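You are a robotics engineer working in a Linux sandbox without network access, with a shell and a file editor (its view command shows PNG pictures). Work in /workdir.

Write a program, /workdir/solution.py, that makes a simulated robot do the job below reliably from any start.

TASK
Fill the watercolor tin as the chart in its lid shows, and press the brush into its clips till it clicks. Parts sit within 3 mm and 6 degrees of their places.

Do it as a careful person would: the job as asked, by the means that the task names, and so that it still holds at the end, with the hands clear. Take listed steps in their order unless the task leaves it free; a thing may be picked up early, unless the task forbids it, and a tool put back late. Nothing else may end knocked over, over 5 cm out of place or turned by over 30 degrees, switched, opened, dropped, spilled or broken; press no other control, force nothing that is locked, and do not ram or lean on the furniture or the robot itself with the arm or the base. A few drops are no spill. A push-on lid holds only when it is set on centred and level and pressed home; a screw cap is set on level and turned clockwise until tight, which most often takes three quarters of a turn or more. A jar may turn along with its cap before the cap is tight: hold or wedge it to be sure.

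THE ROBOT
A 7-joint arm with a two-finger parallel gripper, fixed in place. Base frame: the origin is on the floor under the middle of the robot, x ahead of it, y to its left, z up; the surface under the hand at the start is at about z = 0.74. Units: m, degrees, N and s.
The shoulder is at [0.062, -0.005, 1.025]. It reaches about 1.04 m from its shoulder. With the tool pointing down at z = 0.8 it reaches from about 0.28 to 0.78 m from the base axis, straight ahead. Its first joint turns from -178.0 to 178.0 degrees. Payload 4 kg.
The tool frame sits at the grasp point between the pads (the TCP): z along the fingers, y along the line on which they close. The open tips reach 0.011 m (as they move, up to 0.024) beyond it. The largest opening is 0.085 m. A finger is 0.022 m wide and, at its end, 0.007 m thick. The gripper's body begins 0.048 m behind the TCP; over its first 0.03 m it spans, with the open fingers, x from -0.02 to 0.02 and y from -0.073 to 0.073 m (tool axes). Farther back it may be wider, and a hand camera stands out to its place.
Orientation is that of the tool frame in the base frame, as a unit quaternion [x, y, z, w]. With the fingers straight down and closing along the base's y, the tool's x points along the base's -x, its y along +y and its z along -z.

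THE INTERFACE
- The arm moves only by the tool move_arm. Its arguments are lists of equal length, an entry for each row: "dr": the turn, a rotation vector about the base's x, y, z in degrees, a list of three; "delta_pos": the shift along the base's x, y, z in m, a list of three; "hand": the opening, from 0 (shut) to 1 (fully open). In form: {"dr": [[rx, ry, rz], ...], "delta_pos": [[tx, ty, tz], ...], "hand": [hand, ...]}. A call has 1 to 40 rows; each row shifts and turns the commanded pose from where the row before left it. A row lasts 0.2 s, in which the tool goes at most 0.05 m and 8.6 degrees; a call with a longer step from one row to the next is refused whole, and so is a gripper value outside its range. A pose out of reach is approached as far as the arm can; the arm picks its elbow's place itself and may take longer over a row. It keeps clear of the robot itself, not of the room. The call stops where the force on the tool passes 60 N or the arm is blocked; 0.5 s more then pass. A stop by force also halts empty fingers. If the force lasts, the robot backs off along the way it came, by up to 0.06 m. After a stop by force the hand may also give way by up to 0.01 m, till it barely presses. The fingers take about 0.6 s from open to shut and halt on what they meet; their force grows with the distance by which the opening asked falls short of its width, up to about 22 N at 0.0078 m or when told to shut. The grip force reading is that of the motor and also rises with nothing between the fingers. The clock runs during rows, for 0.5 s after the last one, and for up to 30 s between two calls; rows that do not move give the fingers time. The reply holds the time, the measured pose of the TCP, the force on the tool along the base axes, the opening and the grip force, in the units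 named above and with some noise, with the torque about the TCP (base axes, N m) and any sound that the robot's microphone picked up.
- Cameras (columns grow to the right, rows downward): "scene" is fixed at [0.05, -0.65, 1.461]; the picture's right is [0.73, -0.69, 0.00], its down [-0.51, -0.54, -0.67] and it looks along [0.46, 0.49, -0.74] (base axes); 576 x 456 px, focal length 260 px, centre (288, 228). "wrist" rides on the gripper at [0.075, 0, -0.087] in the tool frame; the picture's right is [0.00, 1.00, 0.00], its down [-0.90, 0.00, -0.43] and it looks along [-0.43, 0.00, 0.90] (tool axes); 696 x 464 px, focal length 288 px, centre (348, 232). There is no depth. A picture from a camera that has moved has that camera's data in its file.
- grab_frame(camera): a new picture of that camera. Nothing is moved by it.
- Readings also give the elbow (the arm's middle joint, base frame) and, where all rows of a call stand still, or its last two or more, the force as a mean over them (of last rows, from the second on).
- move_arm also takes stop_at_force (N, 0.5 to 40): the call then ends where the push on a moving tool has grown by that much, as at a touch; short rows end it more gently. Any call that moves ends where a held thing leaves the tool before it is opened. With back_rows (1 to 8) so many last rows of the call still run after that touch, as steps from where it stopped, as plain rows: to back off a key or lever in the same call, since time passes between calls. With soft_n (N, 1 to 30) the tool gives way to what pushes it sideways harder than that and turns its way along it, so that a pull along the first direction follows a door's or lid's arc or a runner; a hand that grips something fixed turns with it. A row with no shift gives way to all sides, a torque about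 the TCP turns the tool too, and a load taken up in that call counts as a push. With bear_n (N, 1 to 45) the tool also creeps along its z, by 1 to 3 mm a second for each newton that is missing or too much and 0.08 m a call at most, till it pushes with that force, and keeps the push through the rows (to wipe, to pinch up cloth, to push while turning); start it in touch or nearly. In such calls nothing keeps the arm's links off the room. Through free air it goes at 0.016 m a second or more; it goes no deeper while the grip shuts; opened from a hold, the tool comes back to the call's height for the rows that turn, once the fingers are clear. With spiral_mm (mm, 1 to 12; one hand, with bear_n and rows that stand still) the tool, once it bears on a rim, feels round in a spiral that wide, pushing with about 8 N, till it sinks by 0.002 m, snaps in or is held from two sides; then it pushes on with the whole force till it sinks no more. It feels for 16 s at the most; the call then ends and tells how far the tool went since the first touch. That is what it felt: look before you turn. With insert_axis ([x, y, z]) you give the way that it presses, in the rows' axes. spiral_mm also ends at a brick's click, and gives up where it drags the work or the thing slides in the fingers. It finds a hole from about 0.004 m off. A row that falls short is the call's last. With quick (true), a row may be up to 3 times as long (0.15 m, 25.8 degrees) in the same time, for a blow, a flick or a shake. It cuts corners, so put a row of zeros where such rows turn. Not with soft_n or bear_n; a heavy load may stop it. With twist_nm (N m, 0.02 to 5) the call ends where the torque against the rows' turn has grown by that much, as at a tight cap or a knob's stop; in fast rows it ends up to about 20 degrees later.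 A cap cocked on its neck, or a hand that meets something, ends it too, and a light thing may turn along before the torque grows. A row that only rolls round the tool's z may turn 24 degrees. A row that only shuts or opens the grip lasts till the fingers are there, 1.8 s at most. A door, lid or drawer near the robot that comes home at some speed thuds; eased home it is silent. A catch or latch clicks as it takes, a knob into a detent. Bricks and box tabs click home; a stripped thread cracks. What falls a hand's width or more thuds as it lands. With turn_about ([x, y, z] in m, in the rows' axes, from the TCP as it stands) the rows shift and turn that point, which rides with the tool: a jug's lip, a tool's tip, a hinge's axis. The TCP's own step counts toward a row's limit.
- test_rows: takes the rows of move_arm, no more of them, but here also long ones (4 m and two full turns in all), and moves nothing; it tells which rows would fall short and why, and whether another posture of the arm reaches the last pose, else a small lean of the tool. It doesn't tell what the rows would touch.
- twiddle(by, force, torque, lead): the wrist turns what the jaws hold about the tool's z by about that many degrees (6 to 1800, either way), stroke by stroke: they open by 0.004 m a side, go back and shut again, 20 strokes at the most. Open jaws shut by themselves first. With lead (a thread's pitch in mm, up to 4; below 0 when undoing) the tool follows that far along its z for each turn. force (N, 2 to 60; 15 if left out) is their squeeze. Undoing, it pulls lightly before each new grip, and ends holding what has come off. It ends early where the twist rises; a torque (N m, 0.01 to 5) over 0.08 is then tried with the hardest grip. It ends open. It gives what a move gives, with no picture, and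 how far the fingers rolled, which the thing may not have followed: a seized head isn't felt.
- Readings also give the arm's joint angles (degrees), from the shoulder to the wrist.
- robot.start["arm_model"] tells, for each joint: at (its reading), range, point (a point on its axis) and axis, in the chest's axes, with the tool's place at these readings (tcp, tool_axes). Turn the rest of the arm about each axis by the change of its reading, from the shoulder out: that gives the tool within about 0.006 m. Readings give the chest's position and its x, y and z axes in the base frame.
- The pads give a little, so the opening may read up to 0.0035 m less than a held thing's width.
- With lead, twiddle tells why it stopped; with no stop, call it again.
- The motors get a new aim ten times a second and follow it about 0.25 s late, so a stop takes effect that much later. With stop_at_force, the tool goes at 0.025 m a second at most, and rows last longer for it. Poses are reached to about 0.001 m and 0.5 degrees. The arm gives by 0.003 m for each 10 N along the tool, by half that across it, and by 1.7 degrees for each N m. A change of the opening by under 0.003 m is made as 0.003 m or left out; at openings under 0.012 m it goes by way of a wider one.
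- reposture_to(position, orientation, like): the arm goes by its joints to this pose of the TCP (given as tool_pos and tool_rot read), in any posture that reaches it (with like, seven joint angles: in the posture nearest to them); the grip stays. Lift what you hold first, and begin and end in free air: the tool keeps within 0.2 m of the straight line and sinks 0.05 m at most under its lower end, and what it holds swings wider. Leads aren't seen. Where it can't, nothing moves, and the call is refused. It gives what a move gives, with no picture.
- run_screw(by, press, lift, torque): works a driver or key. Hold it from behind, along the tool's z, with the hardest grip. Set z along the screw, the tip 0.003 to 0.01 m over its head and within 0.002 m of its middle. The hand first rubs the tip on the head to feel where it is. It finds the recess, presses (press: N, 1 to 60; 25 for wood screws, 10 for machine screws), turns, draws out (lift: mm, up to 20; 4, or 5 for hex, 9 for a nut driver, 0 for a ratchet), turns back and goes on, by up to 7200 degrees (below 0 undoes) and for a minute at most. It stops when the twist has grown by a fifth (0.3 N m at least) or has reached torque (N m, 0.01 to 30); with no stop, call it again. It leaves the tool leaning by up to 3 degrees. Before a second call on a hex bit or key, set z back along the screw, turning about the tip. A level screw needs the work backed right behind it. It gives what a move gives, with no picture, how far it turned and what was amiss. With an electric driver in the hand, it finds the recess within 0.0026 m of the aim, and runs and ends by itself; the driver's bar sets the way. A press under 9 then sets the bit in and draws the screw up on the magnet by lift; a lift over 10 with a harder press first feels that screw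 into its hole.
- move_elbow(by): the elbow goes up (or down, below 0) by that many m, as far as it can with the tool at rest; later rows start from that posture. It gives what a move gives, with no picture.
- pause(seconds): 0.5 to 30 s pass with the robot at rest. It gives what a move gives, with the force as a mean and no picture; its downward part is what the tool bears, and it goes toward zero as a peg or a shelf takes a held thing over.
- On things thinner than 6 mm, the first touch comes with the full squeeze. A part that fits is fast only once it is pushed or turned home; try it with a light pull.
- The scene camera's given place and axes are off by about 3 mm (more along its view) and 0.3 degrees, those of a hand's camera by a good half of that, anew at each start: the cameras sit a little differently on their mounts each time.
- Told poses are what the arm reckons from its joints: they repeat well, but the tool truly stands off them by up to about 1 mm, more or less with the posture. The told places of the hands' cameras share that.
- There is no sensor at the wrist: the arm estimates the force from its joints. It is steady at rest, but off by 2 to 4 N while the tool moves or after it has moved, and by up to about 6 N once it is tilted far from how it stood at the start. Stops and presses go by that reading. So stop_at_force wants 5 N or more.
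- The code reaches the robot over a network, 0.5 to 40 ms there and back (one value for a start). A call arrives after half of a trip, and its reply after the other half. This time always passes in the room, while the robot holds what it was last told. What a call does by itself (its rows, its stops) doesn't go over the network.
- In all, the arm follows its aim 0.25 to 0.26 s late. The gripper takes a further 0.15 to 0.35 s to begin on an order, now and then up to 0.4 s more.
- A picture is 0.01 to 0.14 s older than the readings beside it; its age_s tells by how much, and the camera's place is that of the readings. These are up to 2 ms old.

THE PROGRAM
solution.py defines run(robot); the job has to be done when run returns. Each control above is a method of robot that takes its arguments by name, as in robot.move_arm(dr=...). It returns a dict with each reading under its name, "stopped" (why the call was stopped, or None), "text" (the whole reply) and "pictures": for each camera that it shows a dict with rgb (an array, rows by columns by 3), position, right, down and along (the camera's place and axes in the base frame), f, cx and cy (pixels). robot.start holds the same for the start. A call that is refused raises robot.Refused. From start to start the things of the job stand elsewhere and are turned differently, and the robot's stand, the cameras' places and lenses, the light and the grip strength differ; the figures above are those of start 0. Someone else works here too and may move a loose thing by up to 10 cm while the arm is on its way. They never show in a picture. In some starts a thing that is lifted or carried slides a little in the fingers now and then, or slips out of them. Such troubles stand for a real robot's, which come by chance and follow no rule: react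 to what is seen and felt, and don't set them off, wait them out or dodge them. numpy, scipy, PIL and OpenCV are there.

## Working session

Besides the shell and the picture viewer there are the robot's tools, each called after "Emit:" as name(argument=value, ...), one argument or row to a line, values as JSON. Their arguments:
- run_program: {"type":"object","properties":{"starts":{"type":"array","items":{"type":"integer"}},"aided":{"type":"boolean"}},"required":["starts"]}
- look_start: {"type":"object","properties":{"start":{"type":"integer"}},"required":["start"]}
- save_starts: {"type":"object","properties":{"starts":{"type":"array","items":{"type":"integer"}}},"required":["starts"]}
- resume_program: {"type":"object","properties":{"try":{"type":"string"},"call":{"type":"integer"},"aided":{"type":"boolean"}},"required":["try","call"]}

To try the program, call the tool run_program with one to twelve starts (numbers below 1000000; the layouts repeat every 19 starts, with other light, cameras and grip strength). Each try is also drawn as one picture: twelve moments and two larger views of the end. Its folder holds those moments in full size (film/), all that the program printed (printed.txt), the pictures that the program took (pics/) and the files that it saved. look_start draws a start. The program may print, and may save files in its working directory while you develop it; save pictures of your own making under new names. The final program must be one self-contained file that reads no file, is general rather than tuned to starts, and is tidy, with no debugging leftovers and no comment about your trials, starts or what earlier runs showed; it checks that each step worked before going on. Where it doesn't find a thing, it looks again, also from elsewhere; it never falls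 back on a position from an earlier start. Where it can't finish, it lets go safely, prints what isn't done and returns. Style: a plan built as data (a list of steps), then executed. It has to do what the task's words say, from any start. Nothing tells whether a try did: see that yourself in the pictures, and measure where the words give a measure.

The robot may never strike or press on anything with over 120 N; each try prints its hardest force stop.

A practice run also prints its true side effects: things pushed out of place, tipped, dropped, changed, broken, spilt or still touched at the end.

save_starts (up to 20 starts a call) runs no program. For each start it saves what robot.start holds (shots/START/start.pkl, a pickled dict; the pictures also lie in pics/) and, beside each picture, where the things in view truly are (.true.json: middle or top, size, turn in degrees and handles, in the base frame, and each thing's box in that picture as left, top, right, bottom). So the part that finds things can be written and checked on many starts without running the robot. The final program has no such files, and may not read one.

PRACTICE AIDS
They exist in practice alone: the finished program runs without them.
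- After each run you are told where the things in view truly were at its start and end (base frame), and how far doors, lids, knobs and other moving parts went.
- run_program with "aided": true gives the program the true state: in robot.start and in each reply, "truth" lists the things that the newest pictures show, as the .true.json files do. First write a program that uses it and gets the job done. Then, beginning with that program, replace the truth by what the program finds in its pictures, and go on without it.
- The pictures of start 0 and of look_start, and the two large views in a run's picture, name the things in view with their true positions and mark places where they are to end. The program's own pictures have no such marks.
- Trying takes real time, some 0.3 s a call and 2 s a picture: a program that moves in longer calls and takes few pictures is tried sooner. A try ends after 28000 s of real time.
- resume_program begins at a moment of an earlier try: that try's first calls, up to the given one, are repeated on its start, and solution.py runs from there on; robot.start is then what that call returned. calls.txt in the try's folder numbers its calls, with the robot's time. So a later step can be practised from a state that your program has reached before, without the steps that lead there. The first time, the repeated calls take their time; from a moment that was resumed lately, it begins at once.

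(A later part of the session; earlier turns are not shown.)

```bash
cd /workdir && cat src/5_*.py src/6_*.py
```

```text
# ---------------------------------------------------------------- the arm

SHOULDER = np.array([0.062, -0.005, 1.025])
WRIST_LENGTH = 0.3095
WRIST_REACH = 0.716
TWIST_LIMIT = 150
TOUCH_N = 6


def hand_turn(yaw, pitch=0.0, roll=0.0):
    """Fingers down and the camera's side toward `yaw`; a pitch swings the fingers to that side."""
    return turn(yaw, -pitch, 180 + roll)


def to_polar(pose):
    """Radius, bearing and height about the shoulder, the hand's twist, and its lean as two angles."""
    x, y, _ = pose.p - SHOULDER
    bearing = math.degrees(math.atan2(y, x))
    axes = turn(-bearing) @ pose.R
    lean = least_turn(-UP, axes[:, 2])
    twist = Pose(R=lean.as_matrix().T @ axes).yaw
    return np.r_[math.hypot(x, y), bearing, pose.p[2], twist, lean.as_rotvec(degrees=True)[:2]]


def from_polar(polar):
    radius, bearing, z, twist, *lean = polar
    place = SHOULDER * (1, 1, 0) + turn(bearing) @ (radius, 0.0, z)
    lean = Rotation.from_rotvec([*lean, 0.0], degrees=True).as_matrix()
    return Pose(place, turn(bearing) @ lean @ hand_turn(twist))


def reachable(tool):
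    wrist = tool.p - WRIST_LENGTH * tool.R[:, 2]
    return np.linalg.norm(wrist - SHOULDER) <= WRIST_REACH and abs(to_polar(tool)[3]) <= TWIST_LIMIT


def in_rows(pose_at, stride):
    """Cuts a path, given as a function from 0 to 1, into rows that are short enough."""
    for count in itertools.count(1):
        poses = [pose_at(k / count) for k in range(count + 1)]
        if all(np.linalg.norm(b.p - a.p) <= stride and np.linalg.norm(a.turn_to(b)) <= 8
               for a, b in zip(poses, poses[1:])):
            return poses[1:]


def swing(stops, stride):
    """The rows that swing the tool round the shoulder through some polar poses."""
    return [pose for a, b in zip(stops, stops[1:])
            for pose in in_rows(lambda share: from_polar(a + share * (b - a)), stride)]


def between(a, b, share):
    spin = Rotation.from_rotvec(share * a.turn_to(b), degrees=True).as_matrix()
    return Pose(a.p + share * (b.p - a.p), spin @ a.R)


class Arm:
    """Moves the tool, and keeps track of the pose that it was last told to take."""

    def __init__(self, robot):
        self.robot = robot
        self.heard = ""
        self._read(robot.start)
        self.aim = self.pose
        self.opening = min(self.gap, FULL_OPENING)

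    def _read(self, reply):
        self.pose = Pose(reply["tool_pos"], Rotation.from_quat(reply["tool_rot"]).as_matrix())
        self.gap = reply["finger_gap"]
        self.holds = self.gap > 0.004 and reply["grasp_force"] > 0.7
        self.push = reply["force"][2]
        self.joints = reply["joint angles"]
        self.stopped = reply["stopped"]
        self.heard += str(reply.get("heard") or "")

    def _order(self, control, goal, **arguments):
        try:
            self._read(control(**arguments))
        except self.robot.Refused as refusal:
            raise Setback(f"the robot refused: {refusal}") from refusal
        self.aim = self.pose if self.stopped else goal

    def _send(self, poses, **options):
        for first in range(0, len(poses), 40):
            path = [self.aim] + poses[first:first + 40]
            rows = list(zip(path, path[1:]))
            self._order(self.robot.move_arm, path[-1],
                        dr=[a.turn_to(b).tolist() for a, b in rows],
                        delta_pos=[(b.p - a.p).tolist() for a, b in rows],
                        hand=[self.opening / FULL_OPENING] * len(rows), **options)
            if self.stopped:
                break

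    def reposture(self, goal):
        """Goes to a pose with the elbow up and all joints far from their limits."""
        _, bearing, _, twist, *_ = to_polar(goal).tolist()
        self._order(self.robot.reposture_to, goal, position=goal.p.tolist(),
                    orientation=Rotation.from_matrix(goal.R).as_quat().tolist(),
                    like=[bearing, 20.0, 0.0, 100.0, 0.0, 55.0, twist])

    def polar(self):
        polar, last_joint = to_polar(self.aim), self.joints[6]
        polar[3] = last_joint + wrap(polar[3] - last_joint)
        return polar

    def follow(self, poses):
        """Goes through free air."""
        self._send(poses + poses[-1:])
        if self.stopped:
            raise Setback(f"the arm was stopped: {self.stopped}")
        if np.linalg.norm(self.pose.p - self.aim.p) > 0.008 or np.linalg.norm(self.pose.turn_to(self.aim)) > 4:
            self.aim = self.pose
            raise Setback("the arm fell short")

    def line(self, goal, stride=0.025):
        self.follow(in_rows(lambda share: between(self.aim, goal, share), stride))

    def rise(self, height):
        self.line(self.aim.shifted(UP * height))

    def settle(self, goal, tolerance=0.0003):
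        """Goes to a pose close by, and trims away what the arm is off."""
        self.line(goal)
        for _ in range(5):
            shift, spin = goal.p - self.pose.p, self.pose.turn_to(goal)
            if np.linalg.norm(shift[:2]) < tolerance and abs(shift[2]) < 0.0007 and np.linalg.norm(spin) < 0.7:
                break
            trim = Rotation.from_rotvec(0.6 * spin, degrees=True).as_matrix()
            self.follow([Pose(self.aim.p + 0.55 * shift, trim @ self.aim.R)])
            self.aim = goal

    def lower(self, z):
        """Goes down to a height, or till it touches something. Tells how far above it ended."""
        start = self.aim
        goal = start.shifted(UP * (z - start.p[2]))
        self._send(in_rows(lambda share: between(start, goal, share), 0.004), stop_at_force=TOUCH_N)
        return self.pose.p[2] - z

    def press(self, depth):
        """Bears down on what it touches; the arm gives, so the force grows with the depth."""
        self._send([self.aim.shifted(-UP * depth)])

    def grip(self, opening):
        self.opening = min(max(opening, 0.0), FULL_OPENING)
        self._send([self.aim])

    def picture(self):
        return self.robot.grab_frame(camera="wrist")["pictures"]["wrist"], self.pose, self.gap


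# ---------------------------------------------------------------- the plan

@dataclass(eq=False)
class Step:
    """One part and the place in the tin where it belongs."""
    name: str
    kind: Kind
    place: Pose
    swatch: np.ndarray = None
    trouble: str = ""


def build_plan(chart):
    """The chart shows the tray as it lies in the lid: its far row is the row at the hinge."""
    plan = []
    for ((x, y), swatch), number in zip(zip(SWATCHES, chart), itertools.cycle(range(1, 7))):
        row, row_y = ("hinge", ROW_Y) if y > LID_Y else ("front", -ROW_Y)
        plan.append(Step(f"pan {number} of the {row} row", PAN, Pose((x, row_y, FLOOR_Z)), swatch))
    return plan + [Step("the sponge", SPONGE, Pose((END_X, -ROW_Y, FLOOR_Z))),
                   Step("the cup", CUP, Pose((END_X, ROW_Y, FLOOR_Z))),
                   Step("the brush", BRUSH, Pose((BRUSH_X, 0.0, CLIP_Z)))]


# ---------------------------------------------------------------- what lies on the table

SAFE_RADIUS = 0.58
CARRY_Z = 0.033
ARM_POINTS = np.concatenate([grid((0.06, 0.10), (-0.045, 0.0, 0.045), (-0.13, -0.075))] + [
    circle(0, 0, z, 0.047, 8)[:, 0] for z in np.linspace(-0.31, -0.10, 6)])


@functools.lru_cache
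def hand_points(gap):
    blocks = [grid(np.linspace(x0, x1, 7), np.linspace(y0, y1, 3), np.linspace(z0, z1, 4))
              for x0, x1, y0, y1, z0, z1 in hand_blocks(gap)]
    return np.concatenate(blocks + [ARM_POINTS])


@dataclass
class Grasp:
    """A way to take a part: turns in degrees, lengths in metres."""
    side: float     # from the part's x to the camera's side of the hand
    pitch: float
    roll: float
    slide: float    # off the part's middle, along the pads
    higher: float
    margin: float   # between each open pad and the part

    def width(self, kind):
        if kind is CUP:
            return kind.size[1]
        return float(np.abs(turn(self.side)[:, 1]) @ kind.size)

    def opening(self, kind):
        return round(self.width(kind) + 2 * self.margin, 3)

    def fits_tin(self, kind):
        """Whether the part can go straight into its place when it is held so."""
        square = kind is CUP or self.side % 180 == 0
        return square and abs(self.pitch) <= 10 and (kind is BRUSH or self.roll == 0)

    def cost(self, kind):
        skew = 0 if kind is CUP else abs(wrap(self.side, 90))
        return (10 * (not self.fits_tin(kind)) + 0.12 * abs(self.pitch) + 0.25 * abs(self.roll) + 0.2 * skew
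                + (0.3 * abs(self.slide) + 0.5 * self.higher - 0.4 * self.margin) / MM)

    def tool(self, seen):
        kind, width = seen.kind, self.width(seen.kind)
        axes = hand_turn(seen.pose.yaw + self.side, self.pitch, self.roll)
        if kind is BRUSH:
            hold = np.array([self.slide, 0.0, tip_reach(width) - kind.size[2] / 2 + kind.tips_at - self.higher])
            return Pose(seen.middle - axes @ hold, axes)
        hold = axes @ (self.slide, 0.0, tip_reach(width) - 0.005)
        sink = max(-(grid((-0.011, 0.011), (-gap / 2 - 0.007, gap / 2 + 0.007), [tip_reach(gap)]) @ axes[2]).min()
                   for gap in (width, self.opening(kind)))
        tips = kind.tips_at if abs(self.pitch) <= 10 and self.roll == 0 else 0.003
        z = seen.middle[2] - kind.size[2] / 2 + tips + self.higher + sink
        return Pose((*(seen.middle - hold)[:2], z), axes)


def grasps(kind):
    if kind is BRUSH:
        turns = itertools.product((0, 180), (0, 6, -6), (0, 8, -8, 16, -16, 24, -24, 32, -32))
    else:
        sides = range(0, 360, 15) if kind is CUP else [
            side + skew for side in (0, 90, 180, 270) for skew in (0, 10, -10, 20, -20)]
        turns = itertools.product(sides, (0, 5, -5, 10, -10, *range(16, 62, 5)), (0, 6, -6))
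    return [Grasp(*angles, slide, higher, margin) for angles in turns for slide in (0, 0.005, -0.005)
            for higher in (0, 0.003) for margin in (0.006, 0.0035)]


class Table:
    """What has been seen on the table, and where that leaves room for the hand."""

    def __init__(self, tin, card, plan):
        self.tin, self.card, self.plan = tin, card, plan
        self.seated = []
        self.loose = []

    def note(self, sightings):
        """Takes in new sightings; a part that lies where it lay keeps its earlier colours."""
        for seen in sightings:
            for old in self.loose:
                if old.kind is seen.kind and apart(old.pose, seen.pose) < 0.012:
                    seen.colours += old.colours
            self.loose = [old for old in self.loose if apart(old.pose, seen.pose) > 0.02] + [seen]

    def forget(self, seen):
        self.loose = [other for other in self.loose if other is not seen]

    def part_for(self, step):
        """The loose part that belongs to a step, if one has been seen."""
        parts = [seen for seen in self.loose if seen.kind is step.kind]
        if step.kind is not PAN or not parts:
            return max(parts, key=lambda seen: seen.quality, default=None)
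        steps = [other for other in self.plan if other.kind is PAN]
        costs = np.array([[seen.unlike(other.swatch) for seen in parts] for other in steps])
        costs[costs > costs.min(axis=0) + 0.15] = MISMATCH_LIMIT
        costs[[other in self.seated for other in steps]] = MISMATCH_LIMIT
        for row, column in zip(*linear_sum_assignment(np.minimum(costs, MISMATCH_LIMIT))):
            if steps[row] is step and costs[row, column] < MISMATCH_LIMIT:
                return parts[column]
        return None

    def seated_boxes(self):
        return [Box(self.tin @ step.place, step.kind.size) for step in self.seated]

    def obstacles(self, near, without=None):
        boxes = tin_blocks(self.tin) + self.seated_boxes()
        for seen in self.loose:
            if seen is not without:
                boxes.append(Box(seen.pose, (0.18, 0.03, 0.01)) if seen.kind is BRUSH else seen.box)
        return [box for box in boxes if box.distance(near) < 0.2]

    def card_room(self, points):
        cells = MAP_PLANE.local(points)[..., :2].reshape(-1, 2) / MAP_PITCH + (np.array(MAP_SIZE) - 1) / 2
        return float(sample(self.card, cells, outside=1.0).min())

    def room(self, tool, gap, boxes):
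        """How far the hand stays from the boxes and, with a wide margin, from the card."""
        points = tool.carry(hand_points(gap))
        low = points[points[:, 2] < TABLE_Z + 0.045]
        return min([box.distance(low).min() for box in boxes if len(low)] + [self.card_room(points) - 0.012])

    def choose_grasp(self, step, seen):
        """The plainest grasp that the arm reaches with room to spare, else the roomiest one."""
        kind, boxes = seen.kind, self.obstacles(seen.middle, without=seen)
        bearing = to_polar(seen.pose)[1]

        @functools.cache
        def side_cost(side):
            slope = math.degrees(abs(turn(seen.pose.yaw + side)[:, 1] @ seen.pose.R[:, 2]))
            return 0.008 * abs(wrap(seen.pose.yaw + side - bearing)) + 0.7 * max(slope - 5, 0)

        best, best_room = None, -0.001
        for grasp in sorted(grasps(kind), key=lambda way: way.cost(kind) + side_cost(way.side)):
            tool = grasp.tool(seen)
            if reachable(tool) and (kind is not BRUSH or self.placings(step, held_by(tool, seen))):
                room = self.room(tool, grasp.opening(kind), boxes)
                if room >= 0.002:
                    return grasp
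                if room > best_room:
                    best, best_room = grasp, room
        if best is None:
            raise Setback("the hand finds no room at it")
        return best

    def placings(self, step, held):
        """The ways round in which the held part can go into its place, the handiest first."""
        ways = []
        for flip in (0,) if step.kind is BRUSH else (0, 180):
            place = step.place @ flat(0, 0, 0, flip)
            tool = self.tin @ place @ held.inverse()
            square = abs(held.R[1, 1]) > 0.97 and tool.tilt < 16 and abs(held.p[0]) < 0.013
            if (square or step.kind is BRUSH) and reachable(tool) and self.card_room(tool.carry(ARM_POINTS)) > 0.012:
                ways.append((abs(to_polar(tool)[3]), place))
        return [place for _, place in sorted(ways, key=lambda way: way[0])]

    def free_spot(self, tool, held):
        """The tool's pose for setting the held part down, level and within easy reach."""
        polar, spots = to_polar(tool), []
        for radius, bearing in itertools.product(np.arange(0.36, 0.69, 0.02), range(-48, 49, 3)):
            part = from_polar(np.r_[radius, bearing, polar[2:]]) @ held
            spot = flat(part.p[0], part.p[1], TABLE_Z, part.yaw)
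            goal, boxes = spot @ held.inverse(), self.obstacles(spot.p)
            if abs(spot.p[1]) < 0.39 and reachable(goal) and self.card_room(spot.p) > 0.12:
                room = min([box.distance(spot.p) - 0.035 for box in boxes] + [self.room(goal, 0.056, boxes)])
                spots.append((min(room, 0.015) * 40 - apart(goal, tool), goal))
        if not spots:
            raise Setback("there is no room to set it down")
        return max(spots, key=lambda spot: spot[0])[1]

    def route(self, start, goal, stride):
        """Swings straight to the goal where that keeps clear of the card, else draws the hand in first."""
        end = to_polar(goal)
        path = swing([start, end], stride)
        reach = np.r_[ARM_POINTS, grid([-0.09, 0.0], [-0.075, 0.075], [0.0])]
        room = [self.card_room(pose.carry(reach)) for pose in [from_polar(start)] + path]
        stretch = max(np.linalg.norm(pose.carry((0, 0, -WRIST_LENGTH)) - SHOULDER) for pose in path)
        if min(room) >= min(0.04, room[0], room[-1]) - 0.003 and stretch < WRIST_REACH + 0.008:
            return path
        z = max(start[2], end[2]) + 0.02
        inner = [np.array([min(stop[0], SAFE_RADIUS), stop[1], z, stop[3], 0.0, 0.0]) for stop in (start, end)]
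        return swing([start, *inner, end], stride)


def held_by(tool, seen):
    """The part's pose in the tool's frame once the jaws have squared and centred it."""
    axes = least_turn(UP, seen.pose.R[:, 2]).as_matrix() @ turn(tool.yaw) if seen.kind is CUP else seen.pose.R
    axes, middle = tool.R.T @ axes, tool.local(seen.middle) * (1, 0, 1)
    across = axes[:, np.abs(axes[1, :2]).argmax()]
    axes = least_turn(across, (0.0, np.sign(across[1]), 0.0)).as_matrix() @ axes
    return Pose(middle - axes[:, 2] * seen.kind.size[2] / 2, axes)
```

```bash
cd /workdir && cat src/7_*.py
```

```text
# ---------------------------------------------------------------- doing the job

HOVER = 0.07
ATTEMPTS = 5
ROUNDS = 2
# In mm: how the tin may have been pushed, and the offsets tried when a part lands on its well's rim.
PUSHES = [(0, 0), (5, 0), (-5, 0), (0, 5), (0, -5)]
NUDGES = [(0, 0), (-1.3, 0), (1.3, 0), (0, 1.3), (0, -1.3), (-2.6, 0), (2.6, 0)]
# How a held part may have slid: mm along the pads, mm along the fingers, and degrees between the pads.
SLIDES = ([(x, 0, 0) for x in (0, 3, -3, 6, -6)] + [(0, z, 0) for z in (2.5, -2.5, 5)]
          + [(0, 0, pitch) for pitch in (5, -5, 10, -10)])
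SURVEY = ([(0.46, bearing, 5) for bearing in (48, 16, -16, -48)]
          + [(0.56, bearing, 22) for bearing in (-44, -15, 15, 44)]
          + [(0.62, bearing, 42) for bearing in (48, 24, 0, -24, -48)])


def lookout(radius, bearing, pitch, height=0.33):
    """The tool's pose that puts the camera at a place above the table."""
    axes = hand_turn(bearing, pitch)
    camera = from_polar((radius, bearing, TABLE_Z + height, 0.0, 0.0, 0.0))
    return Pose(camera.p - axes @ CAMERA_MOUNT.p, axes)


def lookouts_at(point):
    """Poses from which the camera sees a point and its surroundings."""
    radius, bearing = to_polar(Pose(point))[:2]
    stand = float(np.clip(radius - 0.03, 0.4, 0.62))
    pitch = float(np.clip(14 + math.degrees(math.atan2(radius - stand, 0.27)), 0, 45))
    return [lookout(stand, bearing + side, pitch, 0.27) for side in (0, 12, -12)]


class Job:
    def __init__(self, robot):
        self.arm = Arm(robot)
        self.calibration = self.table = None
        self.held = None            # the held part's pose in the tool's frame
        self.trim = np.zeros(3)     # the offset, in the hand's level axes, with which parts go in best
        self.last_places = {}       # for each step, where its part was last known to be

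    # -- looking

    def look(self):
        return View(*self.arm.picture(), self.calibration)

    def travel(self, goal):
        stride = 0.045 if self.held is None else 0.025
        self.arm.follow(self.table.route(self.arm.polar(), goal, stride))

    def look_from(self, pose):
        if self.held is None:
            self.arm.opening = FULL_OPENING
        self.travel(pose)
        return self.look().without_hand()

    def survey(self):
        """Finds the tin, the chart, the card and the loose parts, and makes the plan."""
        self.arm.grip(FULL_OPENING)
        shots = []
        for height in (0.33, 0.37):
            with contextlib.suppress(Setback):
                self.arm.reposture(lookout(*SURVEY[0], height))
            for stop in SURVEY:
                with contextlib.suppress(Setback):
                    self.arm.follow(swing([self.arm.polar(), to_polar(lookout(*stop, height))], 0.045))
                shots.append(self.arm.picture())
            self.calibration = calibrate(shots)
            views = [View(*shot, self.calibration).without_hand() for shot in shots]
            brightness = table_map(views)
            tin, quality = find_tin(views, brightness)
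            chart = read_chart(views, tin)
            if quality > 0.45 and chart is not None:
                self.table = Table(flat(*tin.p[:2], TABLE_Z, tin.yaw), find_card(brightness, tin), build_plan(chart))
                for view in views:
                    self.observe(view)
                return self.table.plan
        raise Setback("the tin and its chart are not to be seen")

    def observe(self, view):
        """Notes the loose parts that a view shows on the table."""
        table, tin = self.table, tin_box(self.table.tin)
        table.note(find_parts(view, lambda point: tin.distance(point) > 0 and table.card_room(point) > 0.01
                              and to_polar(Pose(point))[0] < 1.0))

    def measure_tin(self, view, covers=()):
        """The tin as this very view shows it, so that the camera's errors cancel; None if it does not."""
        view = view.without(box.corners(0.001) for box in [*self.table.seated_boxes(), *covers])
        tin, quality = max((fit([view], "white", tin_outline, self.table.tin @ Pose((x * MM, y * MM, 0)),
                                (3, 3, 1, 0.3, 0.3, 1), (8, 5, 3, 2, 2)) for x, y in PUSHES),
                           key=lambda found: found[1])
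        return tin if quality > 0.5 else None

    def matched(self, views, covers=()):
        """The views that show the tin, each moved so that they agree on where it is."""
        tins = [self.measure_tin(view, covers) for view in views]
        return [view.moved(self.table.tin @ tin.inverse()) for view, tin in zip(views, tins) if tin is not None]

    def survey_tin(self):
        """Looks at the tray and the lid from several sides, and finds the tin anew in case it was moved."""
        table = self.table
        views = [self.look_from(pose) for y in (0, LID_Y) for pose in lookouts_at(table.tin.carry((0, y, 0)))]
        bare = [view.without(box.corners(0.001) for box in table.seated_boxes()) for view in views]
        tin, quality = find_tin(views, table_map(views))
        tin, quality = fit(bare, "white", tin_outline, tin, (3, 3, 1, 0.2, 0.2, 1))
        if quality > 0.4:
            table.tin = flat(*tin.p[:2], TABLE_Z, tin.yaw)
        return self.matched(views)

    def search_tin(self, step):
        table, views = self.table, self.survey_tin()
        for view in views:
            self.observe(view)
        tin, seated = tin_box(table.tin), [box.pose.p for box in table.seated_boxes()]
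        strays = find_strays(views, step.kind, step.swatch, lambda point: tin.distance(point) < 0.025 and all(
            np.linalg.norm(point - place) > 0.011 for place in seated))
        best = max(strays, key=lambda seen: seen.quality, default=None)
        if best is not None and best.pose.p[2] > TABLE_Z + 0.0015:
            table.note([replace(best, stray=True)])
        return table.part_for(step) is not None

    def search_from(self, poses, step):
        for pose in poses:
            self.observe(self.look_from(pose))
            if self.table.part_for(step) is not None:
                return True
        return False

    def search(self, step):
        """Looks for a step's part where it was last, on the tin, and then all over the table."""
        place = self.last_places.get(step)
        on_table = place is not None and tin_box(self.table.tin).distance(place * (1, 1, 0)) > 0.03
        if not (on_table and self.search_from(lookouts_at(place), step) or self.search_tin(step)
                or self.search_from([lookout(*stop) for stop in SURVEY], step)):
            raise Setback("it is not to be found")

    def measure_held(self, view, kind):
        """Looks how the part sits between the pads; the further it seems to have slid, the better it must fit."""
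        self.check_grip()
        pivot = view.tool @ Pose(self.held.carry((0, 0, kind.size[2] / 2)))
        taken = view.tool @ self.held
        spread = np.r_[np.abs(self.held.R.T) @ (1.2, 0.3, 1.1), np.abs(self.held.R.T) @ (0.4, 0.8, 0.8)]

        def merit(seen):
            slid = pivot.local(seen.middle) / (1.5 * MM, 1.5 * MM, 3 * MM)
            return seen.quality - min(0.01 * (slid @ slid + np.sum(taken.turn_to(seen.pose) ** 2)), 0.2)

        slides = [Pose((x * MM, 0, z * MM), turn(pitch=pitch)) for x, z, pitch in SLIDES]
        best = max((examine([view], kind, pivot @ slide @ pivot.inverse() @ taken, spread, (6, 4, 3, 2))
                    for slide in slides), key=merit)
        if best.quality > 0.55:
            self.held = view.tool.inverse() @ best.pose

    def in_place(self, step, views):
        """Whether the views show the step's part down in its place."""
        kind, place = step.kind, self.table.tin @ step.place

        def above_tray(view, pose):
            edges = kind.outline(view, pose)
            return edges[edges[:, 0, 2] > TRAY_Z - FLOOR_Z + 0.002]

        seen = examine(views, replace(kind, outline=above_tray), place, (2, 2, 3, 4, 4, 4))
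        off, middle = place.inverse() @ seen.pose, place.local(seen.middle) - UP * kind.size[2] / 2
        return (seen.quality > 0.4 and np.linalg.norm(middle[:2]) < 0.0025 and abs(middle[2]) < 0.0025
                and off.tilt < 6.5 and (kind is CUP or abs(off.yaw) < 6)
                and (kind is not PAN or seen.unlike(step.swatch) < MISMATCH_LIMIT))

    # -- handling

    def check_grip(self):
        if not self.arm.holds:
            raise Setback("it is not between the fingers")

    def approach(self, step):
        """Brings the open hand over the step's part, and makes sure that it lies there."""
        table = self.table
        for _ in range(5):
            lost = table.part_for(step) is None
            if lost:
                self.search(step)
            seen = table.part_for(step)
            self.last_places[step] = seen.middle
            grasp = table.choose_grasp(step, seen)
            self.arm.opening = max(grasp.opening(step.kind), 0.056)
            self.travel(grasp.tool(seen).shifted(UP * HOVER))
            if seen.stray:
                return seen
            self.observe(self.look().without_hand())
            table.forget(seen)
            fresh = table.part_for(step)
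            if fresh is not None and apart(fresh.pose, seen.pose) < 0.01:
                return fresh
            if fresh is None and lost:
                return seen
        raise Setback("it does not stay where it is seen")

    def pick(self, step):
        arm, kind = self.arm, step.kind
        seen = self.approach(step)
        grasp = self.table.choose_grasp(step, seen)
        self.table.forget(seen)
        tool = grasp.tool(seen)
        arm.opening = grasp.opening(kind)
        self.travel(tool.shifted(UP * HOVER))
        arm.settle(tool.shifted(UP * 0.025), 0.0006)
        if arm.lower(tool.p[2]) > 0.003:
            raise Setback("a finger came down on something")
        held = held_by(arm.pose, seen)
        arm.grip(float(np.abs(held.R[1]) @ kind.size) - kind.squeeze)
        self.check_grip()
        self.held = held
        arm.rise(max(TABLE_Z + CARRY_Z - seen.pose.p[2], 0.02))

    def release(self, step):
        arm = self.arm
        width = max(arm.gap, float(np.abs(self.held.R[1]) @ step.kind.size))
        self.last_places[step], self.held = (arm.pose @ self.held).p, None
        arm.grip(width + 0.007)
        arm.rise(HOVER)

    def set_aside(self, step):
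        """Sets the held part down where it can be taken again from straight above."""
        self.travel(self.table.free_spot(self.arm.aim, self.held).shifted(UP * CARRY_Z))
        self.measure_held(self.look(), step.kind)
        part = self.arm.pose @ self.held
        spot = flat(part.p[0], part.p[1], TABLE_Z, part.yaw)
        goal = spot @ self.held.inverse()
        self.arm.line(goal.shifted(UP * 0.02))
        self.arm.lower(goal.p[2] - 0.0005)
        self.release(step)
        self.table.note([Sighting(step.kind, spot, colours=[step.swatch] if step.kind is PAN else [])])

    def insert(self, step):
        """Lowers the held part into its place. Tells whether it went in."""
        arm, table, lift = self.arm, self.table, UP * (CARRY_Z - step.place.p[2])
        place = table.placings(step, self.held)[0]
        self.travel((table.tin @ place @ self.held.inverse()).shifted(lift))
        for x, y in NUDGES:
            view = self.look()
            self.measure_held(view, step.kind)
            tin = self.measure_tin(view.without_hand(), [Box(view.tool @ self.held, step.kind.size)])
            if tin is None or not table.placings(step, self.held):
                break
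            table.tin, nudge = flat(*tin.p[:2], TABLE_Z, tin.yaw), np.array([x, y, 0]) * MM
            goal = (tin @ place @ self.held.inverse()).shifted(turn(arm.pose.yaw) @ (self.trim + nudge))
            arm.settle(goal.shifted(lift))
            if arm.lower(goal.p[2]) < 0.003:
                self.trim = np.clip(self.trim + nudge / 2, -0.8 * MM, 0.8 * MM)
                return True
            arm.line(goal.shifted(lift))
        return False

    def check_seat(self, step):
        """Looks at the released part from above and from the other row."""
        table = self.table
        views = [self.look().without_hand()]
        self.travel(self.arm.aim.shifted(table.tin.R @ (0.0, -1.8 * step.place.p[1], 0.0)))
        views = self.matched(views + [self.look().without_hand()], [Box(table.tin @ step.place, step.kind.size)])
        if not (views and self.in_place(step, views)):
            raise Setback("it does not sit in its place")

    @property
    def clicked(self):
        return "snap" in self.arm.heard or "click" in self.arm.heard

    def press_till_click(self, most_n):
        arm, rest = self.arm, self.arm.push
        for _ in range(14):
            if self.clicked or arm.push - rest > most_n:
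                break
            arm.press(0.0015)

    def click_in(self, step):
        """Presses the held brush home; if it slides in the grip, the shut fingers press on top of it."""
        arm, seat = self.arm, self.arm.aim
        self.press_till_click(16)
        arm.press(arm.aim.p[2] - seat.p[2])
        self.release(step)
        if not self.clicked:
            arm.grip(0.0)
            arm.line(seat.shifted(UP * 0.025))
            arm.lower(TABLE_Z + CLIP_Z + BRUSH.size[2] + tip_reach(0.0) - 0.003)
            self.press_till_click(30)
            arm.line(seat.shifted(UP * HOVER))
        if not self.clicked:
            raise Setback("it does not click")

    def attempt(self, step):
        """Takes the step's part, anew from above if the first grip will not do, and puts it in its place."""
        for _ in range(3):
            self.pick(step)
            if self.table.placings(step, self.held):
                break
            self.set_aside(step)
        else:
            raise Setback("no grip on it fits its place")
        self.arm.heard = ""
        if not self.insert(step):
            self.set_aside(step)
            self.survey_tin()
            raise Setback("it does not go into its place")
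        if step.kind is BRUSH:
            self.click_in(step)
        else:
            self.release(step)
            self.check_seat(step)

    def recover(self, step):
        """Leaves the hand empty and clear of the table, whatever went wrong."""
        arm = self.arm
        with contextlib.suppress(Setback):
            if self.held is not None and arm.holds:
                arm.rise(max(TABLE_Z + CARRY_Z - (arm.pose @ self.held).p[2], 0.0))
                self.set_aside(step)
        with contextlib.suppress(Setback):
            if self.held is not None:
                self.last_places[step], self.held = (arm.pose @ self.held).p, None
                if arm.holds:
                    arm.lower(arm.pose.p[2] - (self.last_places[step][2] - TABLE_Z))
            arm.grip(arm.gap + 0.007)
            arm.rise(max(TABLE_Z + 0.1 - arm.pose.p[2], 0.0))
        if abs(arm.joints[2]) > 50:
            home = lookout(0.46, to_polar(arm.pose)[1], 5)
            with contextlib.suppress(Setback):
                self.travel(home)
            with contextlib.suppress(Setback):
                arm.reposture(home)

    def carry_out(self, step):
        """Does a step, beginning again after each setback."""
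        for _ in range(ATTEMPTS):
            try:
                self.attempt(step)
            except Setback as setback:
                step.trouble = str(setback)
                self.recover(step)
            else:
                self.table.seated.append(step)
                return

    def inspect(self):
        """Checks all wells once more. The brush is left as it is: it has clicked or it has not."""
        table, views = self.table, self.survey_tin()
        for step in table.plan:
            if views and step.kind is not BRUSH and self.in_place(step, views) != (step in table.seated):
                if step in table.seated:
                    table.seated.remove(step)
                    step.trouble = "it does not sit in its place"
                else:
                    table.seated.append(step)

    def execute(self, plan):
        """Fills the wells and mends what an inspection finds amiss, then does the same with the brush as well."""
        for steps in (plan[:-1], plan):
            for _ in range(ROUNDS):
                for step in steps:
                    if step not in self.table.seated:
                        self.carry_out(step)
                with contextlib.suppress(Setback):
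                    self.inspect()
                if all(step in self.table.seated for step in steps):
                    break
        return [step for step in plan if step not in self.table.seated]


def run(robot):
    job = Job(robot)
    try:
        plan = job.survey()
    except Setback as setback:
        print(f"Nothing is done: {setback}.")
        return
    for step in job.execute(plan):
        print(f"Not done: {step.name}; {step.trouble}.")
```

```bash
cd /workdir && cat src/3_*.py src/4_*.py
```

```text
# ---------------------------------------------------------------- pictures

@dataclass
class Calibration:
    correction: Pose    # the camera's true pose in its told one
    grey: np.ndarray    # the colour that the table has in the pictures


class View:
    """A picture of the wrist camera with the camera's corrected pose; the table's colour reads 1."""

    def __init__(self, picture, tool, gap, calibration):
        self.gap = gap
        axes = np.column_stack([picture["right"], picture["down"], picture["along"]])
        self.tool = Pose(tool.p, Rotation.from_matrix(axes @ CAMERA_MOUNT.R.T).as_matrix())
        self.camera = self.tool @ CAMERA_MOUNT @ calibration.correction
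        self.focal = picture["f"]
        self.centre = np.array([picture["cx"], picture["cy"]]) - 0.5
        self.hidden = np.ones(picture["rgb"].shape[:2], np.uint8)
        self.hidden[2:-2, 2:-2] = 0
        self.rgb = (np.asarray(picture["rgb"]) / calibration.grey).astype(np.float32)
        red, green, blue = cv2.split(cv2.GaussianBlur(self.rgb, (0, 0), 0.7))
        self.channels = {
            "white": np.log((np.minimum(np.minimum(red, green), blue) + (red + green + blue) / 3) / 2 + 0.25),
            "yellow": (np.minimum(red, green) - blue) / (red + 0.3),
            "red": (red - np.maximum(green, blue)) / (red + 0.3)}

    def without(self, bodies):
        """The same view with some convex bodies, each given by its corners, blanked out."""
        view = copy.copy(self)
        view.hidden = self.hidden.copy()
        for corners in bodies:
            hull = cv2.convexHull(np.round(self.project(corners)).astype(np.int32))
            cv2.fillConvexPoly(view.hidden, hull, 1)
            cv2.polylines(view.hidden, [hull], True, 1, 5)
        return view

    def without_hand(self):
        return self.without(self.tool.carry(grid(block[:2], block[2:4], block[4:]))
                            for block in hand_blocks(self.gap))

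    def moved(self, motion):
        view = copy.copy(self)
        view.camera = motion @ self.camera
        return view

    def project(self, points):
        local = self.camera.local(points)
        return local[..., :2] / np.maximum(local[..., 2:], 0.01) * self.focal + self.centre

    def sees(self, points):
        return sample(self.hidden, self.project(points), order=0, outside=1) == 0

    def read(self, channel, points):
        return sample(self.channels[channel], self.project(points))

    def colour(self, points):
        pixels = self.project(points)
        return np.median([sample(self.rgb[..., k], pixels) for k in range(3)], axis=1)

    def from_above(self, image, plane, size, pitch):
        """The image laid out on a plane (column along x, row along y), and where it is seen."""
        camera = self.camera
        lens = np.array([[self.focal, 0, self.centre[0]], [0, self.focal, self.centre[1]], [0, 0, 1]])
        corner = plane.carry([-(size[0] - 1) / 2 * pitch, -(size[1] - 1) / 2 * pitch, 0])
        mapping = lens @ camera.R.T @ np.column_stack([plane.R[:, :2] * pitch, corner - camera.p])
        laid = cv2.warpPerspective(image, mapping, size, flags=cv2.INTER_LINEAR | cv2.WARP_INVERSE_MAP)
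        seen = cv2.warpPerspective(1 - self.hidden, mapping, size,
                                   flags=cv2.INTER_NEAREST | cv2.WARP_INVERSE_MAP)
        ahead = np.add.outer(mapping[2, 1] * np.arange(size[1]), mapping[2, 0] * np.arange(size[0]))
        return laid, (seen > 0) & (ahead + mapping[2, 2] > 0.03)

    def ground(self):
        """A square of the table around what the picture shows: its middle and its width."""
        height = self.camera.p[2] - TABLE_Z
        ray = self.camera.R @ (0.0, -0.2, 1.0)
        return self.camera.p + ray * height / max(-ray[2], 0.5), min(0.8, 2.6 * height)


def sample(image, pixels, order=1, outside=0):
    return map_coordinates(image, [pixels[..., 1], pixels[..., 0]], order=order,
                           cval=outside, prefilter=False)


def on_plane(plane, size, pitch, column, row):
    return plane.carry([(column - (size[0] - 1) / 2) * pitch, (row - (size[1] - 1) / 2) * pitch, 0])


# ---------------------------------------------------------------- fitting outlines

def match_edges(view, channel, outline, pose, reach):
    """Looks up to `reach` pixels across each visible edge for the step in the picture.

    Gives the edges' points, their normals in the picture, the pixels found and which were found.
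    """
    points = pose.carry(outline[:, 0])
    pixels = view.project(points)
    along = view.project(points + 1e-4 * outline[:, 1] @ pose.R.T) - pixels
    along /= np.linalg.norm(along, axis=1, keepdims=True) + 1e-12
    across = np.c_[along[:, 1], -along[:, 0]]
    steps = np.arange(-reach - 0.75, reach + 0.76, 0.25)
    probes = pixels[:, None] + steps[:, None] * across[:, None]
    visible = sample(view.hidden, probes[:, ::4], order=0, outside=1).max(axis=1, initial=0) == 0
    probes, along, across, pixels = probes[visible], along[visible], across[visible], pixels[visible]
    profile = np.mean([sample(view.channels[channel], probes + k * along[:, None], order=3)
                       for k in (-1.5, 0.0, 1.5)], axis=0)
    slope = profile[:, 4:] - profile[:, :-4]
    before, here, after = slope[:, :-2], slope[:, 1:-1], slope[:, 2:]
    peaks = (here > before) & (here >= after) & (here > 0.02)
    offsets = steps[3:-3] + 0.125 * (after - before) / np.maximum(2 * here - before - after, 1e-9)
    score = np.where(peaks, np.sqrt(np.abs(here)) * np.exp(-(steps[3:-3] / reach) ** 2), 0)
    best = np.arange(len(score)), score.argmax(axis=1)
    return outline[visible, 0], across, pixels + offsets[best][:, None] * across, peaks.any(axis=1)


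def fit(views, channel, outline, guess, spread, reaches=(5, 3, 2, 2), bloom=0.3):
    """Moves a pose till its outline lies on the edges of the views.

    `spread` tells how far the guess may be off along its own axes: three lengths in mm and
    three angles. `bloom` tells by how many pixels bright areas may look wider than they are.
    Gives the pose and the share of the visible outline that was found.
    """
    stiffness = 1 / np.r_[np.multiply(spread[:3], MM), np.radians(spread[3:]), bloom] ** 2
    change, pose, misses = np.zeros(7), guess, np.empty(0)
    for reach in reaches:
        matches = [match_edges(view, channel, outline(view, pose), pose, reach) for view in views]
        for _ in range(4):
            normal, pull, misses = np.diag(stiffness), -stiffness * change, []
            for view, (points, across, pixels, found) in zip(views, matches):
                world = pose.carry(points)
                local = view.camera.local(world)
                miss = np.where(found, ((pixels - view.project(world)) * across).sum(axis=1) - change[6], np.inf)
                slant = -(across * local[:, :2]).sum(axis=1) / local[:, 2]
                shift = np.c_[across, slant] @ view.camera.R.T @ guess.R * view.focal / local[:, 2:]
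                slopes = np.c_[shift, np.cross((world - pose.p) @ guess.R, shift), np.ones(len(world))]
                weight = 1 / (1 + (miss / (0.3 * reach)) ** 2)
                normal = normal + slopes.T @ (slopes * weight[:, None])
                pull = pull + slopes.T @ (weight * np.where(found, miss, 0))
                misses.append(miss)
            change += np.linalg.solve(normal, pull)
            pose = guess @ Pose(change[:3], Rotation.from_rotvec(change[3:6]).as_matrix())
        misses = np.concatenate(misses)
    return pose, float(np.mean(np.abs(misses) < 0.9)) if len(misses) >= 16 else 0.0


# ---------------------------------------------------------------- finding things

MAP_PLANE, MAP_SIZE, MAP_PITCH = flat(0.62, 0.08, TABLE_Z + 0.006), (280, 540), 0.003
MISMATCH_LIMIT = 0.35


def calibrate(shots):
    """Takes the table's colour, and the camera's seat from where the open pads appear."""
    still = np.median([picture["rgb"] for picture, _, _ in shots], axis=0)
    grey = np.median(still[:len(still) // 2], axis=(0, 1)) + 1
    picture, tool, gap = shots[0]
    view = View({**picture, "rgb": still}, tool, gap, Calibration(Pose(), grey))
    hand, quality = fit([view], "white", lambda *_: pad_outline(gap), view.tool,
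                        (3, 3, 3, 0.25, 0.25, 0.25), (9, 6, 4, 2, 2), bloom=0.001)
    correction = view.camera.inverse() @ view.tool @ hand.inverse() @ view.camera
    return Calibration(correction if quality > 0.6 else Pose(), grey)


def table_map(views):
    """The table's brightness from above, the median of the views; the bare top reads 0."""
    layers = []
    for view in views:
        laid, seen = view.from_above(view.channels["white"], MAP_PLANE, MAP_SIZE, MAP_PITCH)
        layers.append(np.ma.masked_array(laid - math.log(1.25), ~seen))
    return np.ma.median(np.ma.stack(layers), axis=0).filled(0).astype(np.float32)


def paint(image, plane, pitch, box, value):
    """Fills a box's footprint in an image that lies on a plane."""
    cells = plane.local(box.corners())[:, :2] / pitch + (np.array(image.shape[::-1]) - 1) / 2
    cv2.fillConvexPoly(image, cv2.convexHull(np.round(cells * 16).astype(np.int32)), value, shift=4)


def find_tin(views, brightness):
    """Matches a sketch of the open tin to the table's map, then fits its edges."""
    patches = [(0, LID_Y / 2, TIN_SIZE[0] + 0.004, TIN_SIZE[1] + LID_Y + 0.004, -0.5),
               (0, 0, *TRAY_SIZE, 0.2), (0, LID_Y, 0.268, 0.126, 0.5)]
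    patches += [(x, y, *SWATCH_SIZE, -0.2) for x, y in SWATCHES]
    smooth, size, matches = cv2.GaussianBlur(brightness, (0, 0), 1.5), (141, 141), []
    for yaw in range(0, 360, 4):
        sketch, tin = np.zeros(size, np.float32), flat(0, 0, 0, yaw) @ Pose((0, -LID_Y / 2, 0))
        for x, y, length, width, value in patches:
            paint(sketch, Pose(), MAP_PITCH, Box(tin @ Pose((x, y, 0)), (length, width, 0)), value)
        scores = cv2.matchTemplate(np.pad(smooth, size[0] // 2), sketch, cv2.TM_CCOEFF)
        _, score, _, cell = cv2.minMaxLoc(scores)
        middle = on_plane(MAP_PLANE, MAP_SIZE, MAP_PITCH, *cell)
        matches.append((score, tin.shifted((middle[0], middle[1], TABLE_Z))))
    guess = max(matches, key=lambda match: match[0])[1]
    return fit(views, "white", tin_outline, guess, (8, 8, 1, 0.2, 0.2, 3), (8, 6, 4, 3, 2))


def find_card(brightness, tin):
    """For each cell of the map, its distance to the white instruction card or to what lies behind it."""
    levels = np.clip(brightness * 100 + 128, 0, 255).astype(np.uint8)
    lid = tin_box(tin)
    paint(levels, MAP_PLANE, MAP_PITCH, Box(lid.pose, np.add(lid.size, 0.012)), 118)
    bright = (levels > cv2.medianBlur(levels, 41) + 14.0) & (brightness > 0.1)
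    _, labels, stats, _ = cv2.connectedComponentsWithStats(bright.astype(np.uint8))
    wide = bright & (stats[labels, cv2.CC_STAT_HEIGHT] * MAP_PITCH > 0.1)
    wide[:, :MAP_SIZE[0] // 2] = False
    behind = np.maximum.accumulate(wide, axis=1)
    return cv2.distanceTransform((~behind).astype(np.uint8), cv2.DIST_L2, 5) * MAP_PITCH


def rim_guesses(view, kind):
    """Where a white rim of the kind's size stands out on all four sides."""
    middle, width = view.ground()
    halves, run, stride = ((16, 16), 8, 45) if kind is CUP else ((12, 18), 18, 7.5)
    size, peaks = (int(width / MM),) * 2, []
    for yaw in np.arange(0, 90, stride):
        plane = flat(middle[0], middle[1], TABLE_Z + kind.size[2], yaw)
        laid, seen = view.from_above(view.channels["white"], plane, size, MM)
        laid[~seen] = 30
        crest = (laid + 2 * cv2.dilate(laid, np.ones((3, 3)))) / 3
        lines = [(cv2.blur(laid, shape), cv2.blur(crest, shape)) for shape in ((1, run), (run, 1))]
        for quarter in (0, 90):
            steps, ridges = [], []
            for axis, (line, top), half in zip((1, 0), lines, halves[::-1] if quarter else halves):
                for sign in (1, -1):
                    on = np.roll(top, sign * half, axis)
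                    within, near, far = (np.roll(line, sign * (half + k), axis) for k in (-3, 3, 6))
                    steps.append(np.where(on < 1, on - np.maximum(near, far - 0.1), -1))
                    ridges.append(np.clip(on - within, 0, 0.3))
            step = np.min(steps, axis=0)
            score = np.where(step > 0.12, step + np.mean(ridges, axis=0), 0).astype(np.float32)
            rows, columns = np.nonzero((score > 0) & (score >= cv2.dilate(score, np.ones((15, 15)))))
            peaks += [(score[r, c], flat(*on_plane(plane, size, MM, c, r)[:2], TABLE_Z, yaw + quarter))
                      for r, c in zip(rows, columns)]
    guesses = []
    for _, pose in sorted(peaks, key=lambda peak: -peak[0]):
        if all(apart(pose, other) > 0.012 for other in guesses):
            guesses.append(pose)
    return guesses


def patches(view, mask, z):
    """The patches of a mask laid out at a height: middle, long and short side in mm, and turn."""
    middle, width = view.ground()
    plane, size = flat(middle[0], middle[1], z), (int(width / MM),) * 2
    laid, seen = view.from_above(mask.astype(np.float32), plane, size, MM)
    _, labels, stats, _ = cv2.connectedComponentsWithStats(((laid > 0.5) & seen).astype(np.uint8), connectivity=4)
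    for label, (left, top, across, down, area) in enumerate(stats):
        if label and 200 < area < 4000:
            cells = np.argwhere(labels[top:top + down, left:left + across] == label)[:, ::-1] + (left, top)
            cell, sides, yaw = cv2.minAreaRect(cells.astype(np.float32))
            x, y, _ = on_plane(plane, size, MM, *cell)
            yield x, y, max(sides), min(sides), yaw + 90 * (sides[1] > sides[0])


def sponge_guesses(view):
    """Where a yellow patch has about the sponge's size."""
    return [flat(x, y, TABLE_Z, yaw + k) for level in (0.09, 0.25)
            for x, y, long, short, yaw in patches(view, view.channels["yellow"] > level, TABLE_Z + 0.012)
            if 32 < long < 65 and 26 < short < 55 for k in range(0, 180, 30)]


def brush_guesses(view):
    """Where a red patch is long and thin. On its rest the brush lies raised."""
    z, handle = TABLE_Z + 0.014, Pose((-np.mean(HANDLE), 0, -0.005))
    return [flat(x, y, z, yaw + flip) @ handle for level in (0.09, 0.25)
            for x, y, long, short, yaw in patches(view, view.channels["red"] > level, z)
            if 120 < long < 195 and 5 < short < 18 for flip in (0, 180)]


def paint_guesses(view):
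    """Where an even patch has about the size of a pan's paint; this needs no dark ground."""
    smooth = cv2.GaussianBlur(view.rgb, (0, 0), 0.8)
    rough = cv2.morphologyEx(smooth, cv2.MORPH_GRADIENT, np.ones((3, 3))).mean(axis=2)
    return [flat(x, y, TABLE_Z, yaw + 90) for level in (2, 4)
            for x, y, long, short, yaw in patches(view, rough < level * np.median(rough), TABLE_Z + 0.015)
            if 24 < long < 42 and 13 < short < 28]


GUESSERS = {PAN: lambda view: rim_guesses(view, PAN), CUP: lambda view: rim_guesses(view, CUP),
            SPONGE: sponge_guesses, BRUSH: brush_guesses}


def examine(views, kind, guess, spread, reaches=(4, 3, 2, 2)):
    """Fits a part near a guess and takes its colour."""
    pose, quality = fit(views, kind.channel, kind.outline, guess, spread, reaches)
    top = pose.carry(PAINT)
    views = [view for view in views if view.sees(top).all()] or views
    return Sighting(kind, pose, quality, [view.colour(top) for view in views],
                    min(np.std(view.read("white", top)) for view in views))


def plausible(views, seen):
    """A pan is filled with even paint, and a brush has brown bristles at its tip."""
    if seen.kind is PAN:
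        return seen.quality > (0.4 if seen.mottle < 0.11 else 0.7)
    if seen.kind is BRUSH:
        bristles = seen.pose.carry(grid(np.linspace(0.070, 0.082, 7), [0], [0.005]))
        return seen.quality > 0.65 and max(np.median(view.read("yellow", bristles)) for view in views) > 0.1
    return seen.quality > 0.55


def distinct(sightings):
    """The best sighting of each spot."""
    kept = []
    for seen in sorted(sightings, key=lambda s: -s.quality):
        if all(apart(seen.pose, other.pose) > 0.02 for other in kept):
            kept.append(seen)
    return kept


def find_parts(view, wanted):
    """The parts that lie on the table at the spots for which `wanted` holds."""
    sightings = [examine([view], kind, guess, (3, 3, 0.7, 0.5, 0.5, 8))
                 for kind, guesser in GUESSERS.items() for guess in guesser(view) if wanted(guess.p)]
    return distinct([seen for seen in sightings if plausible([view], seen)])


def find_strays(views, kind, swatch, wanted):
    """The parts of a kind and colour that may lie raised and askew; several views together tell how."""
    sightings, tried = [], []
    for view in views:
        lowered = view.moved(Pose(-UP * TRAY_Z))
        for guess in GUESSERS[kind](lowered) + (paint_guesses(lowered) if kind is PAN else []):
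            guess = guess.shifted(UP * TRAY_Z)
            if kind is PAN and mismatch(view.colour(guess.carry(PAINT)), swatch) > MISMATCH_LIMIT:
                continue
            ray = view.camera.p - guess.carry((0, 0, kind.size[2]))
            for rise in (-0.008, 0.0, 0.008):
                start = guess.shifted(ray * rise / ray[2])
                if wanted(start.p) and all(np.linalg.norm(start.p - other.p) > 0.003
                                           or np.linalg.norm(start.turn_to(other)) > 8 for other in tried):
                    tried.append(start)
                    sightings.append(examine(views, kind, start, (4, 4, 4, 10, 10, 10), (7, 5, 4, 3, 2, 2)))
    return [seen for seen in sightings if seen.quality > 0.68 and plausible(views, seen) and wanted(seen.pose.p)
            and seen.pose.p[2] > TABLE_Z - 0.002 and (kind is not PAN or seen.unlike(swatch) < MISMATCH_LIMIT)]


def read_chart(views, tin):
    """The colours of the swatches, or None if one of them is in no view."""
    colours = []
    for x, y in SWATCHES:
        patch = tin.carry(grid(np.linspace(-0.008, 0.008, 5) + x, np.linspace(-0.01, 0.01, 5) + y, [CHART_Z]))
        readings = [view.colour(patch) for view in views if view.sees(patch).all()]
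        if not readings:
            return None
        colours.append(np.median(readings, axis=0))
    return colours


def mismatch(colour, swatch):
    """How unlike a swatch a pan's paint is. Gloss pales it; shade darkens it and makes it more vivid."""
    glossy = [(swatch ** 2.2 + gloss ** 2.2) ** (1 / 2.2) for gloss in np.linspace(0, 0.7, 8)]
    deepest = min(2.2, swatch.max() / (np.ptp(swatch) + 1e-6))
    vivid = [swatch.max() - k * (swatch.max() - swatch) for k in np.linspace(1, deepest, 5)]
    light = np.linspace(0.58, 1.12, 10)[:, None]
    misses = np.linalg.norm(light[..., None] * np.array(glossy + vivid) - colour, axis=-1)
    return float((misses + 0.6 * np.maximum(0.88 - light, 0)).min())
```

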